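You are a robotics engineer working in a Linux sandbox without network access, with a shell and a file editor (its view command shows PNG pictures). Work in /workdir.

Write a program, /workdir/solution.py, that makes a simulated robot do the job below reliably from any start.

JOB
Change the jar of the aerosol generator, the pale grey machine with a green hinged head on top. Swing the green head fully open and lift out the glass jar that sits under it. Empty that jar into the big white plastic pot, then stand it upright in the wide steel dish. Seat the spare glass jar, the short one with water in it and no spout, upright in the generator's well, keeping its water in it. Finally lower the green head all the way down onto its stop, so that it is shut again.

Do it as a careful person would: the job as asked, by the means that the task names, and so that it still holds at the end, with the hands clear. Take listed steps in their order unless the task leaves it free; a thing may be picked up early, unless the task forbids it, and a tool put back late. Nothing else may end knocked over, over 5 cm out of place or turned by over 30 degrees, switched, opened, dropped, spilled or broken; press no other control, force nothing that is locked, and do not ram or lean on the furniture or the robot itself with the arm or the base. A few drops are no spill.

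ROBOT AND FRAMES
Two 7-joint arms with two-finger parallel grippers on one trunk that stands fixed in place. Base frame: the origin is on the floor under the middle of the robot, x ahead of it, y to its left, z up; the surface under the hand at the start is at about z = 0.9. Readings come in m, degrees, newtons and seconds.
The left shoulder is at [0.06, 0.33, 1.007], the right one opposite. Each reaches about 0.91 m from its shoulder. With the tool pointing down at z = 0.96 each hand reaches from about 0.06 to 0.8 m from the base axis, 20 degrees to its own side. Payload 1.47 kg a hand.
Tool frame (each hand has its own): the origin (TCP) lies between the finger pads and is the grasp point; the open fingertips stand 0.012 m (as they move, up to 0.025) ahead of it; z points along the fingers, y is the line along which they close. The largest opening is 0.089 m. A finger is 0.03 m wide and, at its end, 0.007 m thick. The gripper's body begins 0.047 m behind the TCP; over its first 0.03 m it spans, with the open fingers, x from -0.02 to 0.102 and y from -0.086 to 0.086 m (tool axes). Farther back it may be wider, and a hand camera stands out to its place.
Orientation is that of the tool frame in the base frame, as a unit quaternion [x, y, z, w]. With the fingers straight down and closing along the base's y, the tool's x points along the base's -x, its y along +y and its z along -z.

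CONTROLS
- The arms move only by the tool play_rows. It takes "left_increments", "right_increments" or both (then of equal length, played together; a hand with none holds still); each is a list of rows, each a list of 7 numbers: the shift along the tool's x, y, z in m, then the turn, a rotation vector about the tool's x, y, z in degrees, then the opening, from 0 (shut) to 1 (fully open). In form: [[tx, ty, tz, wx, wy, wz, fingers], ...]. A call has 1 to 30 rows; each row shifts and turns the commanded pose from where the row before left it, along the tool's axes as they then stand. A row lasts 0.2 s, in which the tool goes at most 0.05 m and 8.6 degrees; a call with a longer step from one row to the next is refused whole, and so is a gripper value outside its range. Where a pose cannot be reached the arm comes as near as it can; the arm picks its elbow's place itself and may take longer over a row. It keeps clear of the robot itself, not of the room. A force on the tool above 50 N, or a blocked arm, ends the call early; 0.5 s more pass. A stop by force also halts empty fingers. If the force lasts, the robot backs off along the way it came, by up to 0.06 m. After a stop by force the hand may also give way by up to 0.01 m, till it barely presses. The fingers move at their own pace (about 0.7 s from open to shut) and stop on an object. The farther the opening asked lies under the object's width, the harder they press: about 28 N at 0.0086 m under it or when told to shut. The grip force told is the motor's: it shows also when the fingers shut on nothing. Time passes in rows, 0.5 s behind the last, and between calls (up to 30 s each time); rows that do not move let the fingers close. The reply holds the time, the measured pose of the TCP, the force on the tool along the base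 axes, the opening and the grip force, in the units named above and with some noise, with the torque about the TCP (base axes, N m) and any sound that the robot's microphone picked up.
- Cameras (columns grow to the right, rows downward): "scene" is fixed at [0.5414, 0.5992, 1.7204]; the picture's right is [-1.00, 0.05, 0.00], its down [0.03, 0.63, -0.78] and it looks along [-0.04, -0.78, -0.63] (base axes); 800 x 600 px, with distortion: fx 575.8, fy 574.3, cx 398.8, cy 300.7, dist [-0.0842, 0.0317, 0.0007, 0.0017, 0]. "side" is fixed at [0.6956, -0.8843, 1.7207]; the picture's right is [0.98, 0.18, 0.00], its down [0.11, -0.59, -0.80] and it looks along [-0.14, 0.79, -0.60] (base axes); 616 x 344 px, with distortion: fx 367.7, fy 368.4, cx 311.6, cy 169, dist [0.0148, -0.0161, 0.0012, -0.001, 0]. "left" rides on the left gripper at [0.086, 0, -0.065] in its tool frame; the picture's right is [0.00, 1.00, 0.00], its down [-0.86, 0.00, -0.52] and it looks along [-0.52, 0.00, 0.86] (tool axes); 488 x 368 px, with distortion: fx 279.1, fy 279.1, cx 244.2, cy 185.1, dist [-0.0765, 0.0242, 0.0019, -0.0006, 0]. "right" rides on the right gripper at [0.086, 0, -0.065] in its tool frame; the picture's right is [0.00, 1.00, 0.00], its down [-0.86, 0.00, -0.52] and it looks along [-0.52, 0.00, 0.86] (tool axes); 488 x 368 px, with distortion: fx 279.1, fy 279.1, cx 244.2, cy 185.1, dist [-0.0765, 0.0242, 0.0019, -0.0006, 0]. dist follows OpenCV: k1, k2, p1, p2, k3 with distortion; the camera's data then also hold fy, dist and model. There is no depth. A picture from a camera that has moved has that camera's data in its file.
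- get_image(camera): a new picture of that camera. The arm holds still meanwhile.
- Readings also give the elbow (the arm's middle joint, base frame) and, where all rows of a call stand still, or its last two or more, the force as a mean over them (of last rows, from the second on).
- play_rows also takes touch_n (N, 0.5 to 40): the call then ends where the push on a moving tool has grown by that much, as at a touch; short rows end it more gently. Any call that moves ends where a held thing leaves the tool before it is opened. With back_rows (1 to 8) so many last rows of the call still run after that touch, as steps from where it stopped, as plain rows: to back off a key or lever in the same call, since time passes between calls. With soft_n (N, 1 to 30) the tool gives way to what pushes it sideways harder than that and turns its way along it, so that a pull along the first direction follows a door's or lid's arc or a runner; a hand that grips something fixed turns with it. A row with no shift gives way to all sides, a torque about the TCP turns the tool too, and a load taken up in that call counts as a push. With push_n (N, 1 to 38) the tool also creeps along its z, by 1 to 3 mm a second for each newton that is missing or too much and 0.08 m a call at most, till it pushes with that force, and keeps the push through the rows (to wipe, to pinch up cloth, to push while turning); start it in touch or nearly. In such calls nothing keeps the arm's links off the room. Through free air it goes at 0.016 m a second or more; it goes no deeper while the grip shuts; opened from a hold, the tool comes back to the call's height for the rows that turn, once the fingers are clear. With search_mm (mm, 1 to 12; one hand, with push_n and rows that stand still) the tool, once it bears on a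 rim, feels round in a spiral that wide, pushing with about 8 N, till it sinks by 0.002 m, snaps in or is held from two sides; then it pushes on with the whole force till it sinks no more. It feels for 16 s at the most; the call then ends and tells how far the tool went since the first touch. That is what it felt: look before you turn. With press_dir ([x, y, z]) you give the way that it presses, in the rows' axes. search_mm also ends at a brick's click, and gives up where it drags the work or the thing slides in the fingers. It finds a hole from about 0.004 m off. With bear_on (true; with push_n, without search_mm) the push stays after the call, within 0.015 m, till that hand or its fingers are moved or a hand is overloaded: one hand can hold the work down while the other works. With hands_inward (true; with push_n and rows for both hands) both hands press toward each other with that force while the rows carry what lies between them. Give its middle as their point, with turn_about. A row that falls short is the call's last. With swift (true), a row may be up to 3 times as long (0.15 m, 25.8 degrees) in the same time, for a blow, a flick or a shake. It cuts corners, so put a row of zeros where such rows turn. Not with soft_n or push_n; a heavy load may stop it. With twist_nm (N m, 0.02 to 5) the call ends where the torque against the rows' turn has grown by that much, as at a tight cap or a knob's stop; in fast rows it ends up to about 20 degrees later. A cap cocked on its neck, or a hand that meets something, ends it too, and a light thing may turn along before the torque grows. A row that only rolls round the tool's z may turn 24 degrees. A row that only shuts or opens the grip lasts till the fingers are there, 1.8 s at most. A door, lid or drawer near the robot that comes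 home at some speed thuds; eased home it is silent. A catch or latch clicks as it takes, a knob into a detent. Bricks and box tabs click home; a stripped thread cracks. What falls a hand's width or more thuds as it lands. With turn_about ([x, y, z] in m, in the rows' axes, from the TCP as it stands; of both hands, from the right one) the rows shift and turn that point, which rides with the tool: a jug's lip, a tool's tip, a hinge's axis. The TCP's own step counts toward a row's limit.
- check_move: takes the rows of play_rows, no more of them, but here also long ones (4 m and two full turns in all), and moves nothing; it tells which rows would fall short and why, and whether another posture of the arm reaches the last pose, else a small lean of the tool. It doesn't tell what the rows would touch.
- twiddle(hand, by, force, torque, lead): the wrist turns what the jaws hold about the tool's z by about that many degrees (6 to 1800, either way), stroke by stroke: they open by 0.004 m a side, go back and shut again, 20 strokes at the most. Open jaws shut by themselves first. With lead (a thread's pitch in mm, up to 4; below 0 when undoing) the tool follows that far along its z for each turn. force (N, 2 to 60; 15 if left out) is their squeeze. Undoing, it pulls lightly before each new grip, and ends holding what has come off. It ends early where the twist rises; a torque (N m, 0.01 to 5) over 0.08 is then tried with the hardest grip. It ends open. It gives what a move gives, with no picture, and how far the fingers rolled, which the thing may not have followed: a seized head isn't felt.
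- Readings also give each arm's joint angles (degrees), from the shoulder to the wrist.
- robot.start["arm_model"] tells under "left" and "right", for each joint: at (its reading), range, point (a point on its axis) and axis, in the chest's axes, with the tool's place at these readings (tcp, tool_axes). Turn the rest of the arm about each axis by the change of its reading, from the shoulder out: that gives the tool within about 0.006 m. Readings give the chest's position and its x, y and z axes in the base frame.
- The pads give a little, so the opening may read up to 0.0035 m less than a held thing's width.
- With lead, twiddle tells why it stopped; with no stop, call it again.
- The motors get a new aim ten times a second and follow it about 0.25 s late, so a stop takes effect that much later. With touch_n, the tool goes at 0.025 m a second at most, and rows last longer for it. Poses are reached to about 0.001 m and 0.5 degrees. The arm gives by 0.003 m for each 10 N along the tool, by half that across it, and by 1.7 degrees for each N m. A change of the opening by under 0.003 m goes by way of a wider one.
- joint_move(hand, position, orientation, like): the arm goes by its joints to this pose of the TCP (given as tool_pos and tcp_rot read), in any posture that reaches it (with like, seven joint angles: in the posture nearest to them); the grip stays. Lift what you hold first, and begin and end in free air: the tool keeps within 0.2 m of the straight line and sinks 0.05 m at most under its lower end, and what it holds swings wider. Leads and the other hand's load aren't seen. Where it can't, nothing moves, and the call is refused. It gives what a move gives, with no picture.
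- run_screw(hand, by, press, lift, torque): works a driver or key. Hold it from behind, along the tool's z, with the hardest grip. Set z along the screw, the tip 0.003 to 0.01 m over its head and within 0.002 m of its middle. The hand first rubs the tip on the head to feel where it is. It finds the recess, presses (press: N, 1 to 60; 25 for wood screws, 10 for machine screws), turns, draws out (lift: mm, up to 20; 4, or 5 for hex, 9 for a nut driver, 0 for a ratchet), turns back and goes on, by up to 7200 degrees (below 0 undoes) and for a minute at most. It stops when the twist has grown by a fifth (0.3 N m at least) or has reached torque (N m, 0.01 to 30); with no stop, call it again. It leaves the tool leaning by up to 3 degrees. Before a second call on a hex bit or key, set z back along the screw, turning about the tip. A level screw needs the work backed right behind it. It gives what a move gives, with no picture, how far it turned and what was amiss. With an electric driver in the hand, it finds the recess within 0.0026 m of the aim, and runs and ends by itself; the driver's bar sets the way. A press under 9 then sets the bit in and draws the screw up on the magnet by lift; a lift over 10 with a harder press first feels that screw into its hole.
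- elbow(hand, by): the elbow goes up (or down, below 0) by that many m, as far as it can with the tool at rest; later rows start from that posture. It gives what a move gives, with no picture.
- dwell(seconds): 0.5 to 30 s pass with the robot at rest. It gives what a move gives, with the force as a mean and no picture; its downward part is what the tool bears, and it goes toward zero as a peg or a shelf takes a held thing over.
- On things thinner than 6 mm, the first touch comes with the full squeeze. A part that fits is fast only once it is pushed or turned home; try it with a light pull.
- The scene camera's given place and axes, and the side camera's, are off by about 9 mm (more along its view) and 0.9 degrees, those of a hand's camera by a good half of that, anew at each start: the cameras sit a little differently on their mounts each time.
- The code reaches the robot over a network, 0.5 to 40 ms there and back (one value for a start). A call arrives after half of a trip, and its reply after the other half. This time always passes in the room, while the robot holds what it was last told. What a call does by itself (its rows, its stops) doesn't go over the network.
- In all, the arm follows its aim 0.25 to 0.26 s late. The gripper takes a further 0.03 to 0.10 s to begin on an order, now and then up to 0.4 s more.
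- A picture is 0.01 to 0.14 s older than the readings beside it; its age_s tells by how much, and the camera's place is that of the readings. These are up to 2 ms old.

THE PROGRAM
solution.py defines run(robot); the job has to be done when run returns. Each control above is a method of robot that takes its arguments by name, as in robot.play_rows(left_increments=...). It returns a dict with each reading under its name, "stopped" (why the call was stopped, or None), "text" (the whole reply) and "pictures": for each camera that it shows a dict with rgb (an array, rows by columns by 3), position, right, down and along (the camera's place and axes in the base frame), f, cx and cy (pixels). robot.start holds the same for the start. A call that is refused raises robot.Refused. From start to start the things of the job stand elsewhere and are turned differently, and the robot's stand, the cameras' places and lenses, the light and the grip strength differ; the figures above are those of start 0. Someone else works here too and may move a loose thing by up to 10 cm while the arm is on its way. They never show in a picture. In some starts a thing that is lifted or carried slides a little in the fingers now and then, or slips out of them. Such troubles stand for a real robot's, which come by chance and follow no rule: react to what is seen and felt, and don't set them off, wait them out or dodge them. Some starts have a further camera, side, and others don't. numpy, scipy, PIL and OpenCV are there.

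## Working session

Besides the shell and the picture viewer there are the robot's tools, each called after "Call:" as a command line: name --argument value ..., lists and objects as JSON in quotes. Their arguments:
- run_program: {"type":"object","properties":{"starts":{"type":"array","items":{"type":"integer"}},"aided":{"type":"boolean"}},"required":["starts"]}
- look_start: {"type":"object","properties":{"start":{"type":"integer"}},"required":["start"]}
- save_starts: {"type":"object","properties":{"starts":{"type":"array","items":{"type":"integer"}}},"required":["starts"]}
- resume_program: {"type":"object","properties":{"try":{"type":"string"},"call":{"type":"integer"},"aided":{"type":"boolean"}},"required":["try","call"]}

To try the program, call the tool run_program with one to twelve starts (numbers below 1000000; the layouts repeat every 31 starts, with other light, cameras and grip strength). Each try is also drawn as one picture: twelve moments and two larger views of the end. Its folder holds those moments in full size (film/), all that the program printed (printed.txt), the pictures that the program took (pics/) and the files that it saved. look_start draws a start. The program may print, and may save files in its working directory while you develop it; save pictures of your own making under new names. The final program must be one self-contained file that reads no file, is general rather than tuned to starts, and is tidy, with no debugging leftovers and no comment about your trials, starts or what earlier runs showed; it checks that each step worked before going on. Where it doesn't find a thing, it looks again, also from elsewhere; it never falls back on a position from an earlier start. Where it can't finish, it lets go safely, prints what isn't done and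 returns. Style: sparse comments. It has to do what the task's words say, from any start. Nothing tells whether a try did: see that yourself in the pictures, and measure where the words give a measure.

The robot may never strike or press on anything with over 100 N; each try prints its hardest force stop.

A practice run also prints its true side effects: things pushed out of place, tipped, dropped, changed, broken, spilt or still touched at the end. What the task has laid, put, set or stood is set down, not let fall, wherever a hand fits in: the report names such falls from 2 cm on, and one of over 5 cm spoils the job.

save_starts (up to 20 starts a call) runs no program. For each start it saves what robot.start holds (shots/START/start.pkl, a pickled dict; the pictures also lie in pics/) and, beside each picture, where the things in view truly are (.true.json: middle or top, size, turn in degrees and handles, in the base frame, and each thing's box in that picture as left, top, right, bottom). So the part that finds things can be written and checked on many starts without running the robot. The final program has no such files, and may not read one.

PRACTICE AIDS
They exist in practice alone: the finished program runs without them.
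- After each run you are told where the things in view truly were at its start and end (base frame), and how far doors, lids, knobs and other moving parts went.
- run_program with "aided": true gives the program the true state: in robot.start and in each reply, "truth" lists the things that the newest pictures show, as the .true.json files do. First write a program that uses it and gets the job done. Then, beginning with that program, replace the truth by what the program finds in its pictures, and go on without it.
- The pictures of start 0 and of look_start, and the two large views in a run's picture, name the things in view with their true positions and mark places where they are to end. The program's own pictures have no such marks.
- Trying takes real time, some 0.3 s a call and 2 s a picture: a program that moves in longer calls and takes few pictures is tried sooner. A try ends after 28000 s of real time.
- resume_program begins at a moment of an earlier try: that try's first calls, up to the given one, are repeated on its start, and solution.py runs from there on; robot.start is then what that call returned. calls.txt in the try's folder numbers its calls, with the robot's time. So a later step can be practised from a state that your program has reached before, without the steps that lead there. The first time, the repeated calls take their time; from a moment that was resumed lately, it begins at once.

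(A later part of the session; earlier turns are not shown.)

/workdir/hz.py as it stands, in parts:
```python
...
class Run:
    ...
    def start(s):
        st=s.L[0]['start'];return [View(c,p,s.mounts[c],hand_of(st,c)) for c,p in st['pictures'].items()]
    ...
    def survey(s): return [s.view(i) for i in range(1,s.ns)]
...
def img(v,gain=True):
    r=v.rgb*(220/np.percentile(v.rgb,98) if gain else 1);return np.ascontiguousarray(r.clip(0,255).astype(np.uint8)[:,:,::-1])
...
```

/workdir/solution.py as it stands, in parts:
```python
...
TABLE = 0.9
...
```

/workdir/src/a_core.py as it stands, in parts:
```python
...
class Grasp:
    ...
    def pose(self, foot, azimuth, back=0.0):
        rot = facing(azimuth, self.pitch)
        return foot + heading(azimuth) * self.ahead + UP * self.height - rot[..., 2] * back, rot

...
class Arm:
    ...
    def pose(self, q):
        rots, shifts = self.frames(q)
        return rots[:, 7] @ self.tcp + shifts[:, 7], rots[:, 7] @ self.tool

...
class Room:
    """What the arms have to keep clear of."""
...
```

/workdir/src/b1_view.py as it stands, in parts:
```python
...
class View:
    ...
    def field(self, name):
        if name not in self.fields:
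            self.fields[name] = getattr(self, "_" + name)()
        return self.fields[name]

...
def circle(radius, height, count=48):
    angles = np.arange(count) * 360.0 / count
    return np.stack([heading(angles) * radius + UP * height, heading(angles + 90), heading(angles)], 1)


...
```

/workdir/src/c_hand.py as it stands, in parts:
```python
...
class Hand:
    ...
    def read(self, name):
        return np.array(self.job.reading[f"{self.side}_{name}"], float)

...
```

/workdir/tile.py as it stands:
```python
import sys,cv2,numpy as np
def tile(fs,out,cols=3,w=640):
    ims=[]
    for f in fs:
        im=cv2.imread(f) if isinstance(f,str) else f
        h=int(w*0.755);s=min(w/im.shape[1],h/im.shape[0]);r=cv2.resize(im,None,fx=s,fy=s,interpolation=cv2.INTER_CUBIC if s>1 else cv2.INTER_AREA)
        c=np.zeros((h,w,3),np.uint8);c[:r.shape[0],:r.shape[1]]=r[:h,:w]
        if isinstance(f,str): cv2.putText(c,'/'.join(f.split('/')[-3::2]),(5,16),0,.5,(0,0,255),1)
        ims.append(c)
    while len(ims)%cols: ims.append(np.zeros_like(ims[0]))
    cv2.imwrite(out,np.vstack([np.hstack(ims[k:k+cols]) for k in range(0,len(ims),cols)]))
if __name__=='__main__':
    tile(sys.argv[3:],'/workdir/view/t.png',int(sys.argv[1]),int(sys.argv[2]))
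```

```bash
cd /workdir && cat src/e_job.py dev_truth.py dev_wrap.py hz.py t_c.py t_s.py t_e.py lg.py bt.sh
```

```text
# ---------------------------------------------------------------- the job

class Job:
    TRIES = 4
    # Where a hand looks from: place from the well (y to the hand's own side), height, azimuth, pitch.
    VIEWS = ((-0.5, 0.42, 1.28, -5, 40), (-0.3, 0.3, 1.28, -40, 55), (-0.46, 0.16, 1.28, 25, 48),
             (-0.44, 0.05, 1.18, 5, 15))

    def __init__(self, robot):
        self.robot, self.reading = robot, robot.start
        self.rng = np.random.default_rng(0)
        self.room = Room()
        self.hands = [Hand(self, side) for side in SIDES]
        self.planner = Planner(self)
        self.emptied = False

    def other(self, hand):
        return self.hands[1 - self.hands.index(hand)]

    def go(self, hand, way):
        for _ in range(self.TRIES):
            plan = way(hand)
            if plan["cost"] < Plans.TOO_COSTLY and hand.travel(plan):
                return True
            plan = self.planner.unwind(hand)
            if plan["worst"][:3].max() < 1:
                hand.travel(plan)
        return False

    def park(self, hand):
        if not (hand.parked or self.go(hand, self.planner.park)):
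            raise Failure(f"no free way for the {hand.side} arm")
        hand.parked = True

    def reach(self, way):
        """Brings the better hand to where a step begins; gives it with its plan from there."""
        well = self.room.generator.well
        hands = [hand for hand in self.hands if np.linalg.norm((well - hand.arm.shoulder)[:2]) < 0.86]
        if not hands:
            raise Failure("the generator is out of reach")
        for _ in range(self.TRIES):
            plans = {hand: way(hand) for hand in hands}
            hand = min(hands, key=lambda h: plans[h]["cost"] + 0.3 * h.parked)
            self.park(self.other(hand))
            if plans[hand]["cost"] >= Plans.TOO_COSTLY:
                self.park(hand)
            elif hand.travel(plans[hand]):
                plan = way(hand, plans[hand])
                if plan["cost"] < min(plans[hand]["cost"] + 2.0, Plans.TOO_COSTLY):
                    return hand, plan
        raise Failure("no free way for either arm")

    def survey(self):
        for hand in sorted(self.hands, key=lambda h: -abs(h.aim[0][1])):
            self.park(hand)
        self.eyes.take("scene")
        well = self.room.generator.well
        for hand in self.hands:
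            middle = hand.arm.shoulder[1]
            sign = np.sign(middle)
            for x, y, z, azimuth, pitch in self.VIEWS:
                y = np.clip(well[1] + sign * y, middle - 0.38, middle + 0.38)
                pose = vec(well[0] + x, y, z), facing(sign * azimuth, pitch)
                if self.go(hand, lambda h: self.planner.view(h, pose)):
                    self.eyes.take(hand.side)
            self.park(hand)
        self.eyes.survey()

    def swing_head(self, stop):
        for _ in range(self.TRIES):
            hand, _ = self.reach(lambda *how: self.planner.head(stop, *how))
            gen = self.eyes.head(hand)
            if abs(gen.angle - stop) > 5 and self.pinch(hand):
                gen = self.room.generator
                near, end = np.clip(stop, 6.0, HEAD_OPEN - 6.0), np.clip(stop, 1.0, HEAD_OPEN - 1.5)
                if hand.move(gen.swing(gen.angle, near), step=0.015):
                    hand.move(gen.swing(near, end), step=0.003)
                hand.set_fingers(TAB_WIDTH + 0.014)
                hand.must(hand.backed(0.04))
                gen.angle = stop
            pressed = abs(gen.angle - stop) <= 5 and self.press_home(hand, stop)
            hand.set_fingers(MAX_OPENING)
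            hand.must(gen.view_pose(gen.angle))
            if abs(self.eyes.head(hand).angle - stop) < 3 and pressed:
                self.room.generator.angle = stop
                return
        raise Failure("the head didn't reach its stop")

    def pinch(self, hand):
        gen = self.room.generator
        hand.must(gen.pinch_pose(gen.angle, 0.05))
        gen = self.eyes.head(hand)
        hand.set_fingers(TAB_WIDTH + 0.02)
        hand.must(gen.pinch_pose(gen.angle, 0.025))
        hand.move(gen.pinch_pose(gen.angle), step=0.004, touch=8)
        if np.linalg.norm(hand.pose[0] - gen.pinch_pose(gen.angle)[0]) < 0.005:
            hand.set_fingers(TAB_WIDTH - 0.005)
            if hand.opening > TAB_WIDTH - 0.003:
                return True
            hand.set_fingers(TAB_WIDTH + 0.02)
        hand.must(hand.backed(0.04))
        return False

    def press_home(self, hand, stop):
        gen = self.room.generator
        hand.set_fingers(0.0)
        if stop < HEAD_OPEN:
            hand.must(hand.shifted(UP * 0.03))
        hand.must(gen.press_pose(stop, 0.02))
        if hand.move(gen.press_pose(stop, 0.008), touch=5):
            hand.move(gen.press_pose(stop, -0.006), step=0.0007, touch=5)
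        off = np.linalg.norm(hand.pose[0] - gen.press_pose(stop, 0.0)[0])
        hand.must(gen.press_pose(stop, 0.025))
        return off < 0.005

    def take(self, name):
        for _ in range(self.TRIES):
            hand, plan = self.reach(lambda *how: self.planner.errand(name, *how))
            if self.close_in(hand, name, plan):
                return hand
        raise Failure(f"the {name} couldn't be gripped")

    def close_in(self, hand, name, plan):
        grasp, azimuth = Grasp(plan["pitch"]), plan["pick"]
        for _ in range(2 * self.TRIES):
            foot = self.eyes.find(name, hand)
            p, rot = grasp.pose(foot, azimuth)
            off = rot.T @ (p - hand.aim[0])
            if np.hypot(off[0], off[1]) > 0.007:
                if off[2] < 0.09:
                    hand.must(hand.backed(min(0.1 - off[2], 0.06)))
                if self.planner.errand(name, hand, plan)["cost"] > min(plan["cost"] + 2.0, Plans.TOO_COSTLY):
                    hand.must(hand.shifted(UP * 0.08))
                    return False
                hand.must(grasp.pose(foot, azimuth, 0.1))
            elif off[2] > 0.07:
                hand.must(grasp.pose(foot, azimuth, 0.05))
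            elif not hand.move((p, rot), touch=5):
                hand.must(hand.backed(0.06))
            else:
                hand.set_fingers(2 * JAR_R - 0.013)
                if abs(hand.opening - 2 * JAR_R) < 0.004:
                    hand.grasp = grasp
                    return True
                hand.set_fingers(MAX_OPENING)
                hand.must(hand.backed(0.1))
        return False

    def lift(self, hand, name):
        """Lifts the jar clear; one that has slid far in the fingers is put back for a new grip."""
        foot = hand.foot
        in_well = foot[2] > TABLE + WELL_H / 2
        self.eyes.held(hand, name)
        hand.must(hand.carrying(foot + UP * 0.03), step=0.01)
        hand.must(hand.carrying(self.room.generator.door(hand.azimuth) if in_well else above(foot)), step=0.02)
        if self.well_held(hand, name):
            return True
        if in_well:
            self.seat(hand, name)
        else:
            hand.must(hand.carrying(above(foot)))
            self.lower(hand, foot)
            self.let_go(hand, name)
        return False

    def well_held(self, hand, name):
        self.eyes.held(hand, name)
        return hand.grasp.height < GRIP_HEIGHT + 0.016

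    def planned(self, way):
        for _ in range(self.TRIES):
            plan = way()
            if plan["cost"] < Plans.TOO_COSTLY:
                return plan
        raise Failure("no free way on with the jar")

    def onward(self, hand, name):
        return self.planned(lambda: self.planner.onward(self.planner.holding(hand), name))

    def still_there(self, name, hand):
        before = self.room.feet[name]
        return np.linalg.norm(self.eyes.find(name, hand) - before) < 0.025

    def empty(self, hand):
        feet = self.room.feet
        for _ in range(self.TRIES):
            plan = self.onward(hand, OLD)
            azimuth, aside = plan["pour"], plan["aside"]
            hand.must(hand.carrying(above(feet[POT], azimuth, Planner.STAND_OFF + JAR_R), azimuth))
            hand.raise_elbow()
            if not self.still_there(POT, hand):
                continue
            hand.must(hand.carrying(pour_foot(feet[POT], azimuth, aside)))
            if self.still_there(POT, hand):
                self.pour(hand, feet[POT], azimuth, aside)
                self.emptied = True
            hand.must(hand.carrying(above(hand.foot)))
            if self.emptied:
                self.eyes.held(hand, OLD)
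                return
        raise Failure("the old jar couldn't be emptied")

    def pour(self, hand, pot, azimuth, aside):
        def tipping(a, b):
            return lambda t: hand.grasp.pouring(pot, azimuth, aside, a + (b - a) * t)

        hand.must(tipping(0, 45))
        hand.must(tipping(45, Planner.POUR_TILT), degrees=2.5)
        hand.rest(3.0)
        hand.must(tipping(Planner.POUR_TILT, 0))

    def lower(self, hand, foot):
        """Lowers the jar till it stands; gives how far over the expected place that was."""
        hand.must(hand.carrying(foot + UP * 0.025))
        if hand.move(hand.carrying(foot - UP * 0.015), step=0.003, touch=4):
            return -np.inf
        return hand.foot[2] - foot[2]

    def let_go(self, hand, name):
        self.room.feet[name], hand.grasp = hand.foot, None
        hand.set_fingers(MAX_OPENING)
        hand.must(hand.backed(0.1))

    def stand_in_dish(self, hand):
        feet = self.room.feet
        for _ in range(self.TRIES):
            azimuth = self.onward(hand, OLD)["down"]
            hand.must(hand.carrying(above(feet[DISH], azimuth, Planner.STAND_OFF), azimuth))
            hand.raise_elbow()
            if not self.still_there(DISH, hand):
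                continue
            hand.must(hand.carrying(above(feet[DISH])))
            hand.must(hand.carrying(feet[DISH] + UP * (DISH_H + 0.03)))
            if self.still_there(DISH, hand) and abs(self.lower(hand, feet[DISH] + UP * DISH_FLOOR)) < 0.012:
                self.let_go(hand, OLD)
                self.eyes.find(OLD, hand)
                hand.must(hand.shifted(UP * 0.07))
                return
            hand.must(hand.carrying(above(hand.foot)))
        raise Failure("the old jar found no stand in the dish")

    def seat(self, hand, name):
        azimuth = self.planned(lambda: self.planner.seat(self.planner.holding(hand), name))["seat"]
        hand.must(hand.carrying(self.room.generator.door(azimuth), azimuth))
        hand.raise_elbow()
        for _ in range(self.TRIES):
            self.eyes.held(hand, name)
            well = self.room.generator.well
            hand.must(hand.carrying(well + UP * 0.03))
            self.eyes.held(hand, name)
            if abs(self.lower(hand, well)) < 0.007:
                self.let_go(hand, name)
                self.eyes.find(name, hand)
                return
            hand.must(hand.carrying(well + UP * 0.03))
        raise Failure(f"the {name} didn't go into the well")

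    def in_place(self, name):
        feet = self.room.feet
        if name == SPARE:
            return np.linalg.norm(feet[SPARE] - self.room.generator.well) < 0.008
        return self.emptied and np.linalg.norm(feet[OLD] - feet[DISH] - UP * DISH_FLOOR) < 0.02

    def handle(self, name):
        for _ in range(self.TRIES):
            hand = self.take(name)
            try:
                if not self.lift(hand, name):
                    hand.must(hand.shifted(UP * 0.05))
                elif name == SPARE:
                    self.seat(hand, name)
                else:
                    if not self.emptied:
                        self.empty(hand)
                    self.stand_in_dish(hand)
            except Slipped:
                hand.set_fingers(MAX_OPENING)
                self.eyes.lost(hand, name)
            if self.in_place(name):
                return
        raise Failure(f"the {name} didn't get to its place")

    def run(self):
        self.room.generator = self.eyes.first_glance()
        self.survey()
        self.swing_head(HEAD_OPEN)
        self.handle(OLD)
        self.handle(SPARE)
        self.swing_head(0.0)
        for hand in self.hands:
            self.park(hand)

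import pickle,time,sys
np.set_printoptions(precision=4,suppress=True,linewidth=200)
NAMES={POT:'waste water pot',DISH:'steel parts dish',SPARE:'spare jar',OLD:'generator jar'}
def true_clutter(W):
    g=np.stack(np.meshgrid(*[np.arange(n) for n in Room.SHAPE],indexing='ij'),-1)*Room.CELL+Room.CORNER+Room.CELL/2-W*[1,1,0]
    occ=np.zeros(Room.SHAPE,bool)
    for x,y,r,z in[(-.205,.29,.038,.995),(-.185,.4,.03,.96),(-.225,.505,.03,.925),(-.065,.28,.042,1.045),(.045,.37,.055,1.17),(-.125,-.15,.025,.98),(-.21,-.47,.06,1),(-.19,-.565,.06,1),(-.185,-.38,.06,1),(.13,.12,.04,1.12),(.1,.25,.03,1.15)]:
        occ|=(np.hypot(g[...,0]-x,g[...,1]-y)<r)&(g[...,2]<z)
    occ|=box_distance(g,[-.06,-.42,0],[.12,-.21,1.03])<0
    occ|=box_distance(g,[-.08,.47,0],[.2,.7,1.25])<0
    return (ndimage.distance_transform_edt(~occ)*Room.CELL-Room.CELL/2).astype(np.float32)
class Eyes:
    def __init__(s,job): s.job=job;s.room=job.room;s.upd=job.robot.upd;s.T=job.robot.T
    def take(s,cam): s.job.robot.get_image(camera=cam)
    def first_glance(s): return Generator(s.T['well of the generator']['top'],0)
    def foot(s,n):
        t=s.T[NAMES[n]];return np.array(t['centre'][:2]+[t['centre'][2]-JAR_H/2+.0005 if 'jar' in n else TABLE])
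    def survey(s):
        s.room.clutter=true_clutter(s.room.generator.well)
        for n in NAMES: s.room.feet[n]=s.foot(n)
    def head(s,h):
        s.take(h.side);s.room.generator.angle=s.T['generator head']['now'];return s.room.generator
    def find(s,n,h):
        s.take(h.side);s.room.feet[n]=s.foot(n);return s.room.feet[n]
    def held(s,h,n):
        s.take(h.side);t=s.T[NAMES[n]];p=h.pose[0];d=p-np.array(t['centre']);g=h.grasp
        o=g.ahead,g.height;g.ahead=float(d@heading(h.azimuth));g.height=float(d[2]+JAR_H/2)
        if np.hypot(o[0]-g.ahead,o[1]-g.height)>.0025 or t['tilt']>2: print('  held',n,'ahead %.1f height %.1f'%(g.ahead*1e3,g.height*1e3),'tilt',t['tilt'],'op',h.opening,'call',s.job.robot.n)
    def lost(s,h,n):
        s.take(h.side);s.take('scene');t=s.T[NAMES[n]];print('LOST',n,t['centre'],'tilt',t['tilt'],'from',h.pose[0]);s.job.survey()
        if s.T[NAMES[n]]['tilt']>25: raise Failure('lying')

import pickle,time,sys
np.set_printoptions(precision=4,suppress=True,linewidth=200)
def stack():
    f=sys._getframe(2);n=[]
    while f:
        if f.f_code.co_name not in('run','<lambda>','call','play','must','<module>','_run_code','_run_module_code','run_path','_run_module_as_main','w','f'): n.append(f.f_code.co_name)
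        f=f.f_back
    return '.'.join(n[::-1])
class Spy:
    def __init__(s,r):
        s.r=r;s.start=r.start;s.Refused=r.Refused;s.T={};s.log=[];s.last=r.start;s.job=None;s.n=0;s.upd(r.start)
        s.log.append(dict(tag='start',start={k:v for k,v in r.start.items()},truth=dict(s.T)))
    def upd(s,r):
        for t in r.get('truth',[]):
            o=s.T.get(t['name'])
            held=s.job and any(h.grasp for h in s.job.hands) and 'jar' in t['name']
            if o and 'centre' in t and t['name'] not in('generator head','memory card') and not held and np.linalg.norm(np.subtract(t['centre'],o['centre']))>.004 and not('jar' in t['name'] and o.get('held')):
                print('!! MOVED',t['name'],o['centre'],t['centre'],t.get('tilt'),'t',s.last['time_s'],'call',s.n)
            s.T[t['name']]=dict(t,held=bool(held))
    def get_image(s,camera):
        r=s.r.get_image(camera=camera);s.n+=1;s.upd(r);g=[h.grasp for h in s.job.hands if h.grasp]
        s.log.append(dict(tag=stack(),n=s.n,cam=camera,pic=r['pictures'][camera],truth=dict(s.T),seen=[t['name'] for t in r.get('truth',[])],reading={k:v for k,v in s.last.items() if k not in('pictures','truth','arm_model')},grasp=g and dict(vars(g[0])),
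            feet=dict(s.job.room.feet),gen=s.job.room.generator and dict(vars(s.job.room.generator))))
        return r
    def __getattr__(s,name):
        def f(**k):
            r=getattr(s.r,name)(**k);s.n+=1
            if 'time_s' in r: s.last=r
            s.upd(r)
            extra=[l for l in r['text'].split('\n') if l and not l.startswith(('left_','right_','time_s','chest','left joints','right joints')) and l!=r['stopped'] and not(name=='elbow' and 'out of reach' in l)]
            if (r['stopped'] and 'as much as was asked' not in r['stopped']) or [e for e in extra if 'as much as was' not in e and 'press_home' not in stack()]:
                side='left' if 'left_increments' in k or k.get('hand')=='left' else 'right';st=r['stopped'] or ''
                print(' *',s.n,stack(),'t',r['time_s'],side[0],r[side+'_tool_pos'],'op',r[side+'_opening'],'TOUCH' if 'as much as was asked' in st else st[:75],[e for e in extra if 'as much as was' not in e])
            return r
        return f
def spy_method(cls,name,show):
    o=getattr(cls,name)
    def w(self,*a,**k):
        r=o(self,*a,**k);show(self,r,*a);return r
    setattr(cls,name,w)
def pl(b): return '%.1f %s %s'%(b['cost'],b['worst'].round(1).tolist(),' '.join('%s%d'%(k[:3],b[k]) for k in('pitch','pick','pour','aside','down','seat') if k in b))
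spy_method(Job,'reach',lambda j,r,*a:r[1]['cost']>2.5 and print('reach',j.robot.n,r[0].side,pl(r[1])))
spy_method(Job,'planned',lambda j,r,*a:r['cost']>2.5 and print('onward',j.robot.n,pl(r)))
spy_method(Job,'pinch',lambda j,r,h:(not r or abs(h.read('ft_force')).max()>4) and print('  pinch',r,h.opening,h.read('ft_force')))
spy_method(Job,'press_home',lambda j,r,h,st:r or print('  press',r))
spy_method(Job,'lower',lambda j,r,*a:abs(r)>.002 and print('  lower %.1f mm'%(r*1000)))
spy_method(Planner,'unwind',lambda j,r,*a:print('  UNWIND',pl(r)))
def run(robot):
    s=Spy(robot);s.job=j=Job(s);t=time.process_time()
    try: j.run()
    except Failure as e: print('FAILURE',e)
    finally: pickle.dump(s.log,open('log.pkl','wb'));print('cpu %.0f'%(time.process_time()-t),'pics',len(s.log))
"""offline harness"""
import pickle,glob,os,sys,time,numpy as np,cv2
from lg import log,lab
from tile import tile
np.set_printoptions(precision=4,suppress=True,linewidth=200)
exec(''.join(open(f).read() for f in ['/workdir/src/a_core.py']+sorted(glob.glob('/workdir/src/b*.py'))))
RUNS=sorted(r.split('/')[-2] for r in glob.glob('/workdir/runs/*/log.pkl') if int(r.split('/')[-2][:3])>=14)
NAMES={POT:'waste water pot',DISH:'steel parts dish',SPARE:'spare jar',OLD:'generator jar'}
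def hand_of(rd,c): return ((np.array(rd[c+'_tool_pos']),Rotation.from_quat(rd[c+'_tcp_rot']).as_matrix()),rd[c+'_opening']) if c in SIDES else None
class Run:
    def __init__(s,name,cal=True):
        s.name=name;s.L=L=log(name);st=L[0]['start'];s.mounts={c:np.zeros(6) for c in st['pictures']}
        f=f'/workdir/runs/{name}/mounts.pkl'
        if cal and os.path.exists(f):
            for c,m in pickle.load(open(f,'rb')).items(): s.mounts[c][:]=m
        s.T=L[-1]['truth'];s.W=np.array(s.T['well of the generator']['top'],float)
        s.ns=next((i for i,e in enumerate(L) if i and not e['tag'].startswith('survey')),len(L))
    def start(s):
        st=s.L[0]['start'];return [View(c,p,s.mounts[c],hand_of(st,c)) for c,p in st['pictures'].items()]
    def view(s,i):
        e=s.L[i];return View(e['cam'],e['pic'],s.mounts[e['cam']],hand_of(e['reading'],e['cam']))
    def survey(s): return [s.view(i) for i in range(1,s.ns)]
    def idx(s,*tags): return [i for i,e in enumerate(s.L) if i and any(t in e['tag'] for t in tags)]
    def foot(s,i,n):
        t=s.L[i]['truth'].get(NAMES[n]) or s.T[NAMES[n]];return np.array(t['centre'][:2]+[t['centre'][2]-JAR_H/2+.0005 if 'jar' in n else TABLE])
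def img(v,gain=True):
    r=v.rgb*(220/np.percentile(v.rgb,98) if gain else 1);return np.ascontiguousarray(r.clip(0,255).astype(np.uint8)[:,:,::-1])
def draw(im,v,pts,col=(0,0,255),k=1):
    for p in v.project(np.reshape(pts,(-1,3))):
        if abs(p).max()<5000: cv2.circle(im,tuple(int(x) for x in ((p+.5)*k-.5)*16),10,col,-1,cv2.LINE_AA,4)
    return im
from hz import *
def sweep(views,step=.0025,dz=.006):
    c=Room.CORNER;nx,ny=int(.9/step),int(1.8/step);zs=np.arange(.012,.33,dz);out=[]
    G=[]
    for v in views:
        g=cv2.GaussianBlur(v.field('dark'),(0,0),.7);g[cv2.erode(v.valid,np.ones((3,3)))==0]=np.nan;G.append(g)
    for z in zs:
        S=np.zeros((nx,ny,2),np.float32);N=np.zeros((nx,ny),np.float32)
        for v,g in zip(views,G):
            p,rot=v.pose()
            if p[2]<TABLE+z+.06: continue
            H=v.lens@rot.T@np.c_[[0,step,0],[step,0,0],c+[step/2,step/2,z]-p]
            w=cv2.warpPerspective(g,H,(ny,nx),flags=cv2.INTER_LINEAR|cv2.WARP_INVERSE_MAP,borderValue=np.nan)
            gx,gy=(cv2.Sobel(w,cv2.CV_32F,k,1-k,scale=.125) for k in(1,0));ok=np.isfinite(gx+gy)
            gx[~ok]=0;gy[~ok]=0;sq=gx*gx+gy*gy+.012**2
            S[...,0]+=(gx*gx-gy*gy)/sq;S[...,1]+=2*gx*gy/sq;N+=ok
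        m=np.hypot(S[...,0],S[...,1])/(N+1.0);out.append(cv2.GaussianBlur(m,(0,0),1.2))
    return zs,np.array(out),N
if __name__=='__main__':
  ims=[]
  for r in sys.argv[1:]:
    R=Run(r);V=R.survey()+[v for v in R.start() if v.camera!='scene'];t=time.time();zs,M,N=sweep(V);print(time.time()-t)
    best=M.max(0);h=zs[M.argmax(0)]
    col=cv2.applyColorMap((h/.3*255).clip(0,255).astype(np.uint8),cv2.COLORMAP_TURBO);im=(col*((best-.25)/.2).clip(0,1)[...,None]).astype(np.uint8)
    ims.append(cv2.resize(im[::-1,::-1],None,fx=1.35,fy=1.35))
  cv2.imwrite('view/t.png',np.vstack([np.hstack(ims[:2]),np.hstack(ims[2:])]))
from hz import *
rng=np.random.default_rng(0)
for r in sys.argv[1:] or RUNS:
    R=Run(r);V=R.survey()+[v for v in R.start() if v.camera!='scene'];t=time.time();o=[]
    ms=[spot_head(v) for v in V];m=np.median([a for a,f in ms if f>.4],0)
    g=Generator([m[0]-.022,m[1],1.],0);g,n=fit_generator(V,g,np.array([.02,.02,.005,5,3]),(8,4,2.5,2))
    o.append('gen %s yaw %.1f a %.1f %s'%(((g.well-R.W)*1e3).round(1),g.yaw,g.angle,n.astype(int)))
    for n in (POT,DISH,SPARE):
        c=candidates(n,V,np.r_[g.well[:2]-[.27,0],TABLE],(.32,.64),rng)
        o.append('%s %s %.2f/%.2f'%(n[:3],((c[0][1]-R.foot(R.ns-1,n))[:2]*1e3).round().astype(int),c[0][0],c[1][0]))
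    print(r[4:],*o,'t %.0f'%(time.time()-t),sep=' | ')
from hz import *
rng=np.random.default_rng(0);mode=sys.argv[1]
for r in sys.argv[2:] or RUNS:
    R=Run(r);o=[];t=time.time()
    if mode=='head':
        g=Generator(R.W+rng.normal(size=3)*[.0012,.0012,.0005],.3)
        for i in R.idx('swing_head'):
            v=R.view(i);g.angle=head_angle(v,g);g,n=fit_generator([v],g,np.array([.0015,.0015,.0007,.4,3]),(5,2.5,2));T=Generator(R.W,0,R.L[i]['truth']['generator head']['now'])
            o.append('%.1f %s%d'%(g.angle-T.angle,((g.head_point(PINCH,g.angle)-T.head_point(PINCH,T.angle))*1e3).round(1),n[0]))
    if mode=='ring':
        for i in R.idx('close_in')[:2]+R.idx('seat.'):
            g=Generator(R.W+rng.normal(size=3)*[.0012,.0012,.0003],.3,100);g,n=fit_generator([R.view(i)],g,np.array([.002,.002,.0003,.3,1]),(5,2.5,2))
            o.append('%s%d'%(((g.well-R.W)[:2]*1e3).round(1),n[1]))
    if mode=='find':
        for i in R.idx('find'):
            tag=R.L[i]['tag'];v=R.view(i);done=R.idx('stand_in_dish');late=done and i>done[-1]
            n=POT if 'empty' in tag else DISH if 'dish.still' in tag else SPARE if late else OLD
            f=R.foot(i,n);c=candidates(n,[v],f+[.003,.002,0],(.12,.12),rng,**(dict(water=None) if 'dish.find' in tag else {}))
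            o.append('%s%s%.2f/%.2f'%(n[0],((c[0][1]-f)[:2]*1e3).round().astype(int),c[0][0],c[1][0]))
    if mode=='held':
        prev=''
        for i in R.idx('held','still_there'):
            e=R.L[i];v=R.view(i);done=R.idx('stand_in_dish');n=SPARE if done and i>done[-1] else OLD;T=e['truth'][NAMES[n]]
            p,rot=v.hand[0];az=np.degrees(np.arctan2(rot[0,1],-rot[1,1]));first='close_in' in R.L[i-1]['tag']
            if first: G=Grasp(e['grasp']['pitch'],height=e['grasp']['height']);p0=G.pitch
            if 'empty.held' in e['tag']:
                G2=Grasp(G.pitch);vars(G2).update(vars(G));o.append('W%.2f'%fit_held(v,v.hand[0],G2,rng,False)[1]);G.level=JAR_FLOOR
            a,b=fit_held(v,v.hand[0],G,rng,first);tl=p0-G.pitch
            A=turn(heading(az+90),tl);c=p-A@(G.ahead*heading(az)+(G.height-.0393)*UP);d=(c-T['centre'])*1e3
            o.append(('L%.0f,%.1f '%(G.level*1e3,G.rim*1e3) if first else '')+'%.0f %.0f t%.0f/%d %d,%d'%(d@heading(az),d[2],tl,T['tilt'],a*10,b*10))
    print(r[4:],*o,'t%.0f'%(time.time()-t),sep='|')
import pickle,cv2,numpy as np,glob
from tile import tile
def log(r): return pickle.load(open(glob.glob(f'/workdir/runs/{r}/log.pkl')[0],'rb'))
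def bgr(e): return np.ascontiguousarray((e['pic'] if 'pic' in e else e)['rgb'][:,:,::-1])
def lab(im,t):
    im=im.copy();cv2.putText(im,str(t),(5,16),0,.5,(0,0,255),1);return im
if __name__=='__main__':
    import sys
    L=log(sys.argv[1]);idx=[int(a) for a in sys.argv[4:]]
    tile([lab(bgr(L[i]),f"{i} {L[i]['tag'][-28:]}") for i in idx],'/workdir/view/t.png',int(sys.argv[2]),int(sys.argv[3]))
cd /workdir; cat src/a_core.py src/c_hand.py src/d_plan.py src/e_job.py dev_truth.py dev_wrap.py > solution.py
```

```bash
cd /workdir && ls runs && python -c "
from hz import *
R=Run('015_start29');print(R.W,R.ns,[ (R.L[i]['cam']) for i in range(1,R.ns)])
tile([img(v) for v in R.survey()],'/workdir/view/t.png',3,600)
"
```

```text
003_start0
004_start0
005_start0
006_start12
006_start13
006_start22
006_start27
007_start2
008_start2
009_start2
010_start2
011_start2
012_start2
013_start2
014_start12
014_start22
015_start13
015_start27
015_start29
015_start4
015_start6
015_start9
016_start13
016_start27
016_start32
016_start33
016_start36
016_start38
016_start39
016_start41
[0.805 0.11  1.   ] 8 ['scene', 'left', 'left', 'left', 'right', 'right', 'right']
```

View /workdir/view/t.png

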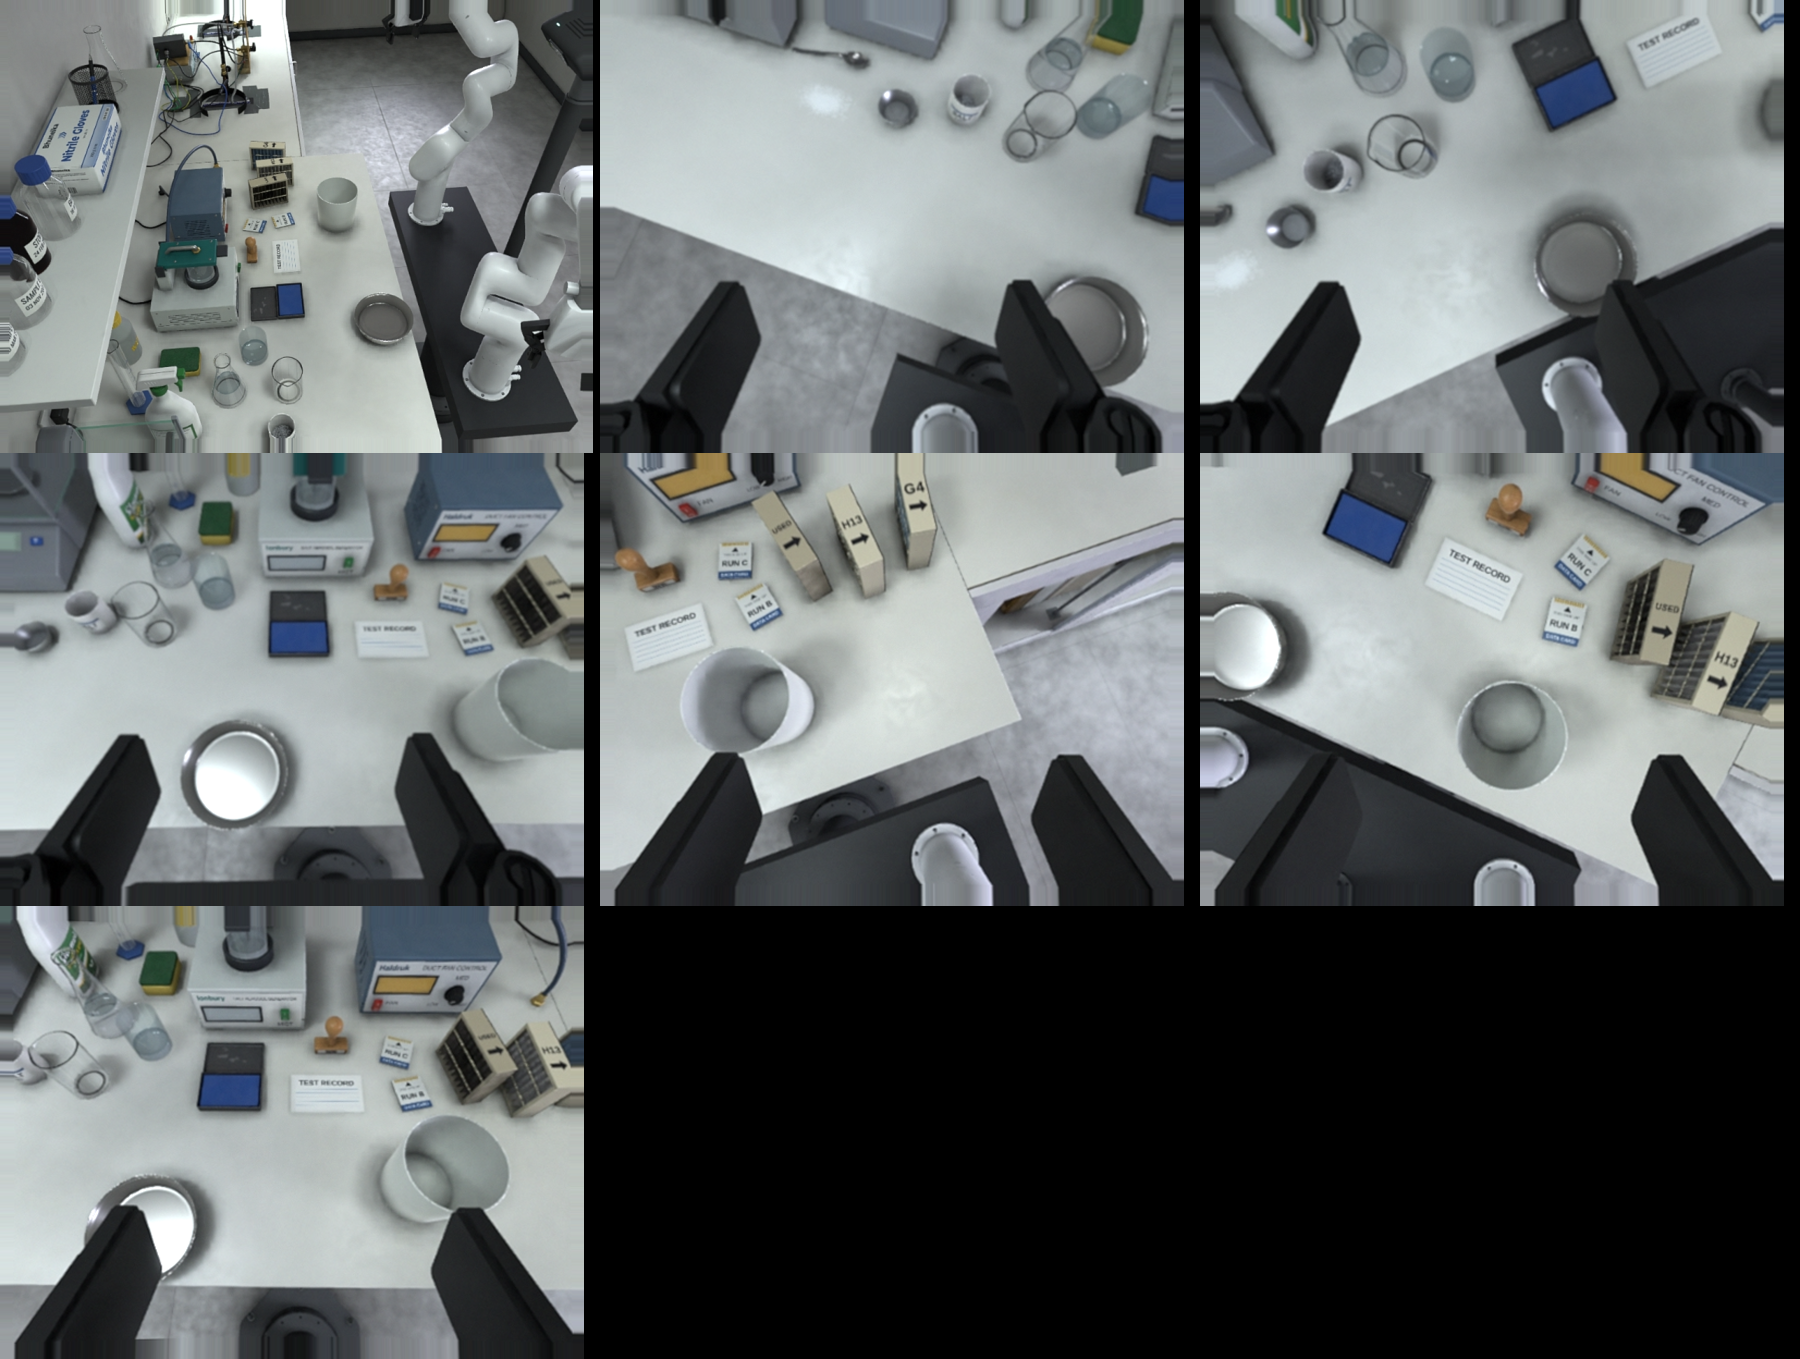

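```bash
cd /workdir && cat > t_c.py <<'EOF'
from hz import *
def bare(v):
    g=cv2.GaussianBlur(v.field('dark'),(0,0),.8)
    gx,gy=(cv2.Sobel(g,cv2.CV_32F,k,1-k,scale=.125) for k in(1,0));m=np.hypot(gx,gy)
    col=cv2.GaussianBlur(v.field('balanced'),(0,0),1.5)
    smooth=(m<.006)&(np.ptp(col,axis=2)<.09)&(col.mean(2)>.6)&(v.valid>0)
    smooth=cv2.morphologyEx(smooth.astype(np.uint8),cv2.MORPH_OPEN,np.ones((5,5)))
    n,l,st,_=cv2.connectedComponentsWithStats(smooth,connectivity=4)
    big=st[:,4]>.03*smooth.size;big[0]=0
    return big[l].astype(np.uint8)
if __name__=='__main__':
    R=Run(sys.argv[1]);V=R.survey()+[v for v in R.start() if v.camera!='scene'];ims=[]
    for v in V:
        im=img(v);b=bare(v)>0;im[b]=im[b]*[1,.7,.7];ims.append(im)
    tile(ims,'view/t.png',4,480)
EOF
python t_c.py 016_start33
```

```text
(no output)
```

View /workdir/view/t.png

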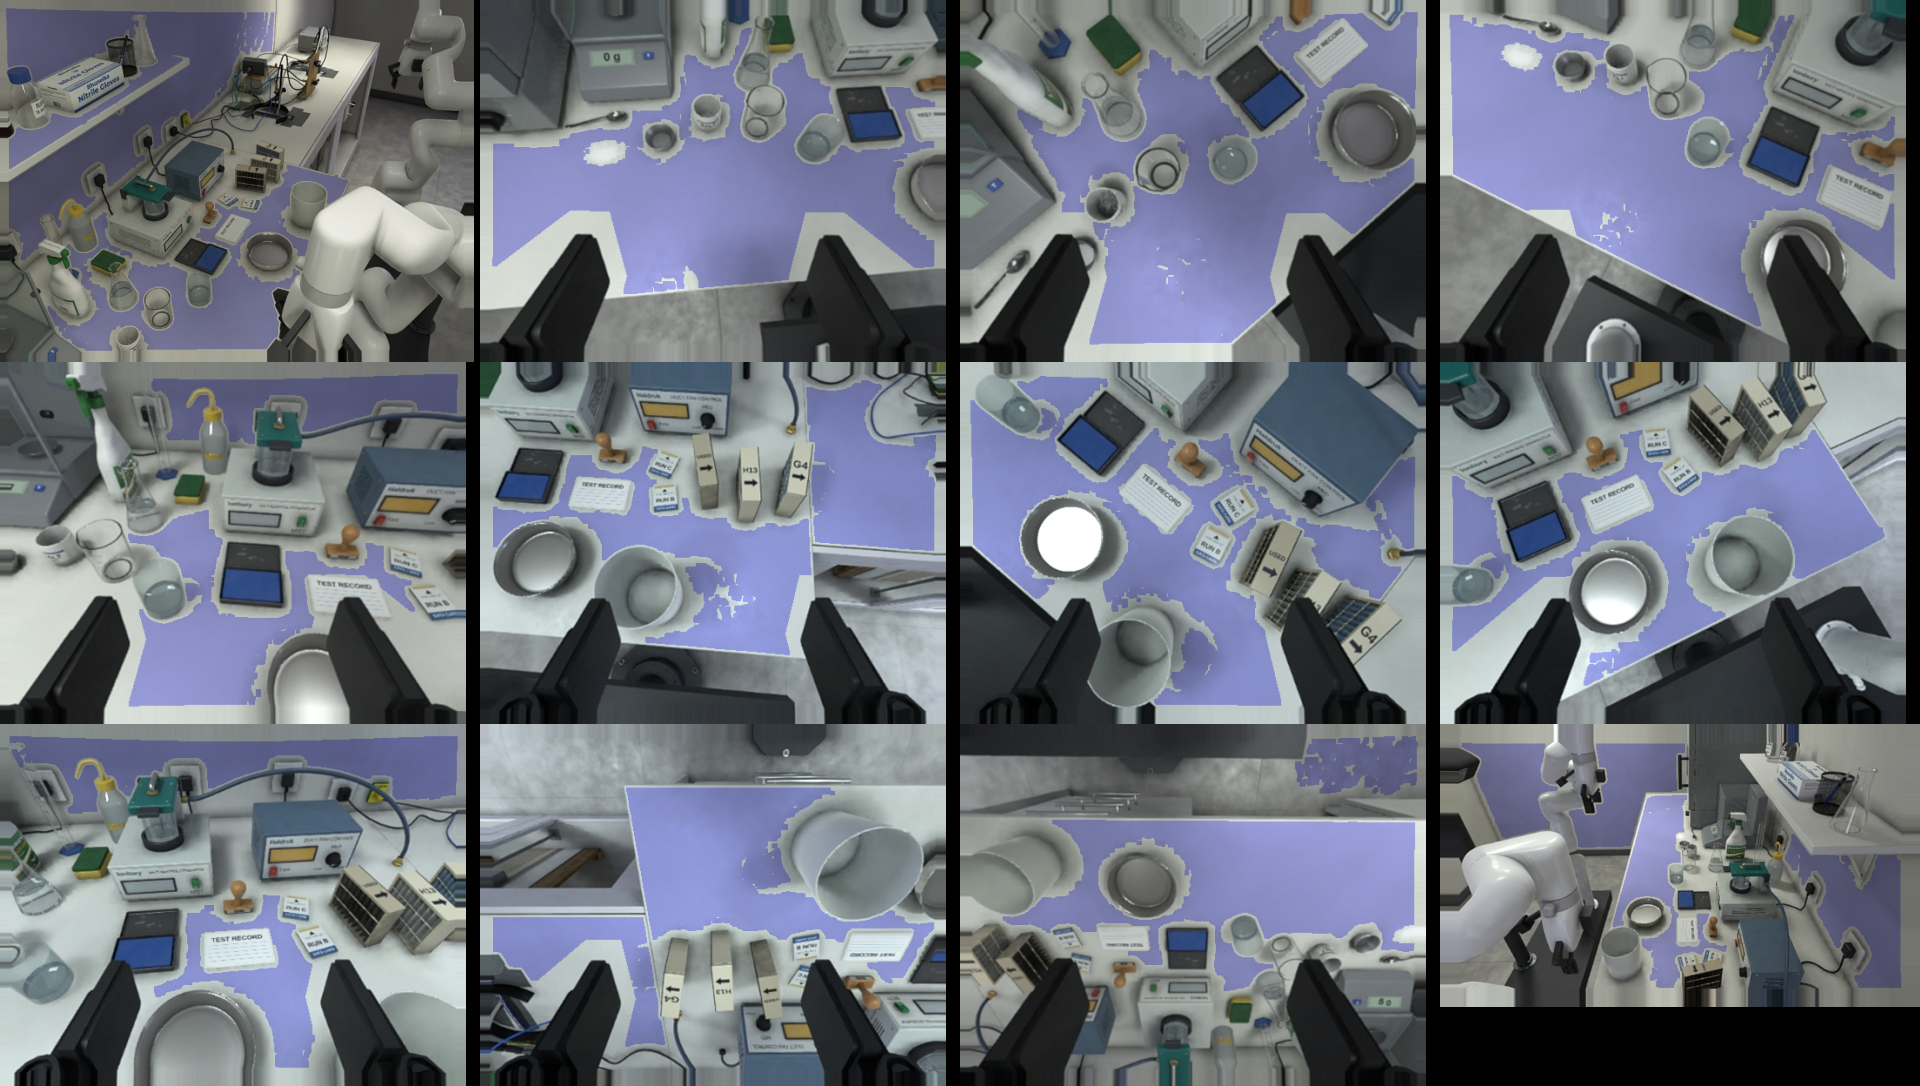

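```bash
cd /workdir && cat >> t_c.py <<'EOF'
EOF
python - <<'EOF'
import re
s=open('/workdir/t_c.py').read()
s=s[:s.index("if __name__")]+'''
def sweep(views,step=.0025,dz=.005):
    c=Room.CORNER;nx,ny=int(.9/step),int(1.8/step);zs=np.arange(.0175,.33,dz);out=[];B=[];NN=[]
    G=[]
    for v in views:
        g=cv2.GaussianBlur(v.field('dark'),(0,0),.7);g[cv2.erode(v.valid,np.ones((3,3)))==0]=np.nan;G.append((g,cv2.erode(bare(v),np.ones((3,3)))))
    for z in zs:
        S=np.zeros((nx,ny,2),np.float32);N=np.zeros((nx,ny),np.float32);b=N.copy()
        for v,(g,m) in zip(views,G):
            p,rot=v.pose()
            if p[2]<TABLE+z+.06: continue
            H=v.lens@rot.T@np.c_[[0,step,0],[step,0,0],c+[step/2,step/2,z]-p]
            front=(H[2,0]*np.arange(ny)+H[2,1]*np.arange(nx)[:,None]+H[2,2])>0
            w=cv2.warpPerspective(g,H,(ny,nx),flags=cv2.INTER_LINEAR|cv2.WARP_INVERSE_MAP,borderValue=np.nan)
            b+=cv2.warpPerspective(m,H,(ny,nx),flags=cv2.INTER_NEAREST|cv2.WARP_INVERSE_MAP)*(1 if v.hand else .5)*front
            gx,gy=(cv2.Sobel(w,cv2.CV_32F,k,1-k,scale=.125) for k in(1,0));ok=np.isfinite(gx+gy)&front
            gx[~ok]=0;gy[~ok]=0;sq=gx*gx+gy*gy+.012**2
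            S[...,0]+=(gx*gx-gy*gy)/sq;S[...,1]+=2*gx*gy/sq;N+=ok
        m=np.hypot(S[...,0],S[...,1])/(N+1.0);out.append(cv2.GaussianBlur(m,(0,0),1.2));B.append(b);NN.append(N)
    return zs,np.array(out),np.array(B),np.array(NN)
def hmap(occ,zs): return (occ*zs[:,None,None]).max(0)
def show(h,W,step=.0025):
    col=cv2.applyColorMap((h/.3*255).clip(0,255).astype(np.uint8),cv2.COLORMAP_TURBO);col[h==0]=0
    for x,y,r in[(-.205,.29,.038),(-.185,.4,.03),(-.225,.505,.03),(-.065,.28,.042),(.045,.37,.055),(-.125,-.15,.025),(-.21,-.47,.06),(-.19,-.565,.06),(-.185,-.38,.06),(0,0,.044)]:
        cv2.circle(col,(int((W[1]+y+.9)/step),int((W[0]+x-.1)/step)),int(r/step),(255,255,255),1)
    return col[::-1,::-1]
if __name__=='__main__':
  ims=[]
  for r in sys.argv[1:]:
    R=Run(r);V=R.survey()+[v for v in R.start() if v.camera!='scene'];t=time.time();zs,M,B,N=sweep(V);print(time.time()-t)
    ims.append(np.hstack([show(hmap((B<1)&(N>=3),zs),R.W),show(hmap((B<1)&(N>=4)&(M>.36),zs),R.W)]))
  cv2.imwrite('view/t.png',np.vstack(ims))
'''
open('/workdir/t_c.py','w').write(s)
EOF
python t_c.py 016_start33 015_start29 014_start12 016_start38
```

```text
3.7935385704040527
2.9080846309661865
3.0408923625946045
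2.7944722175598145
```

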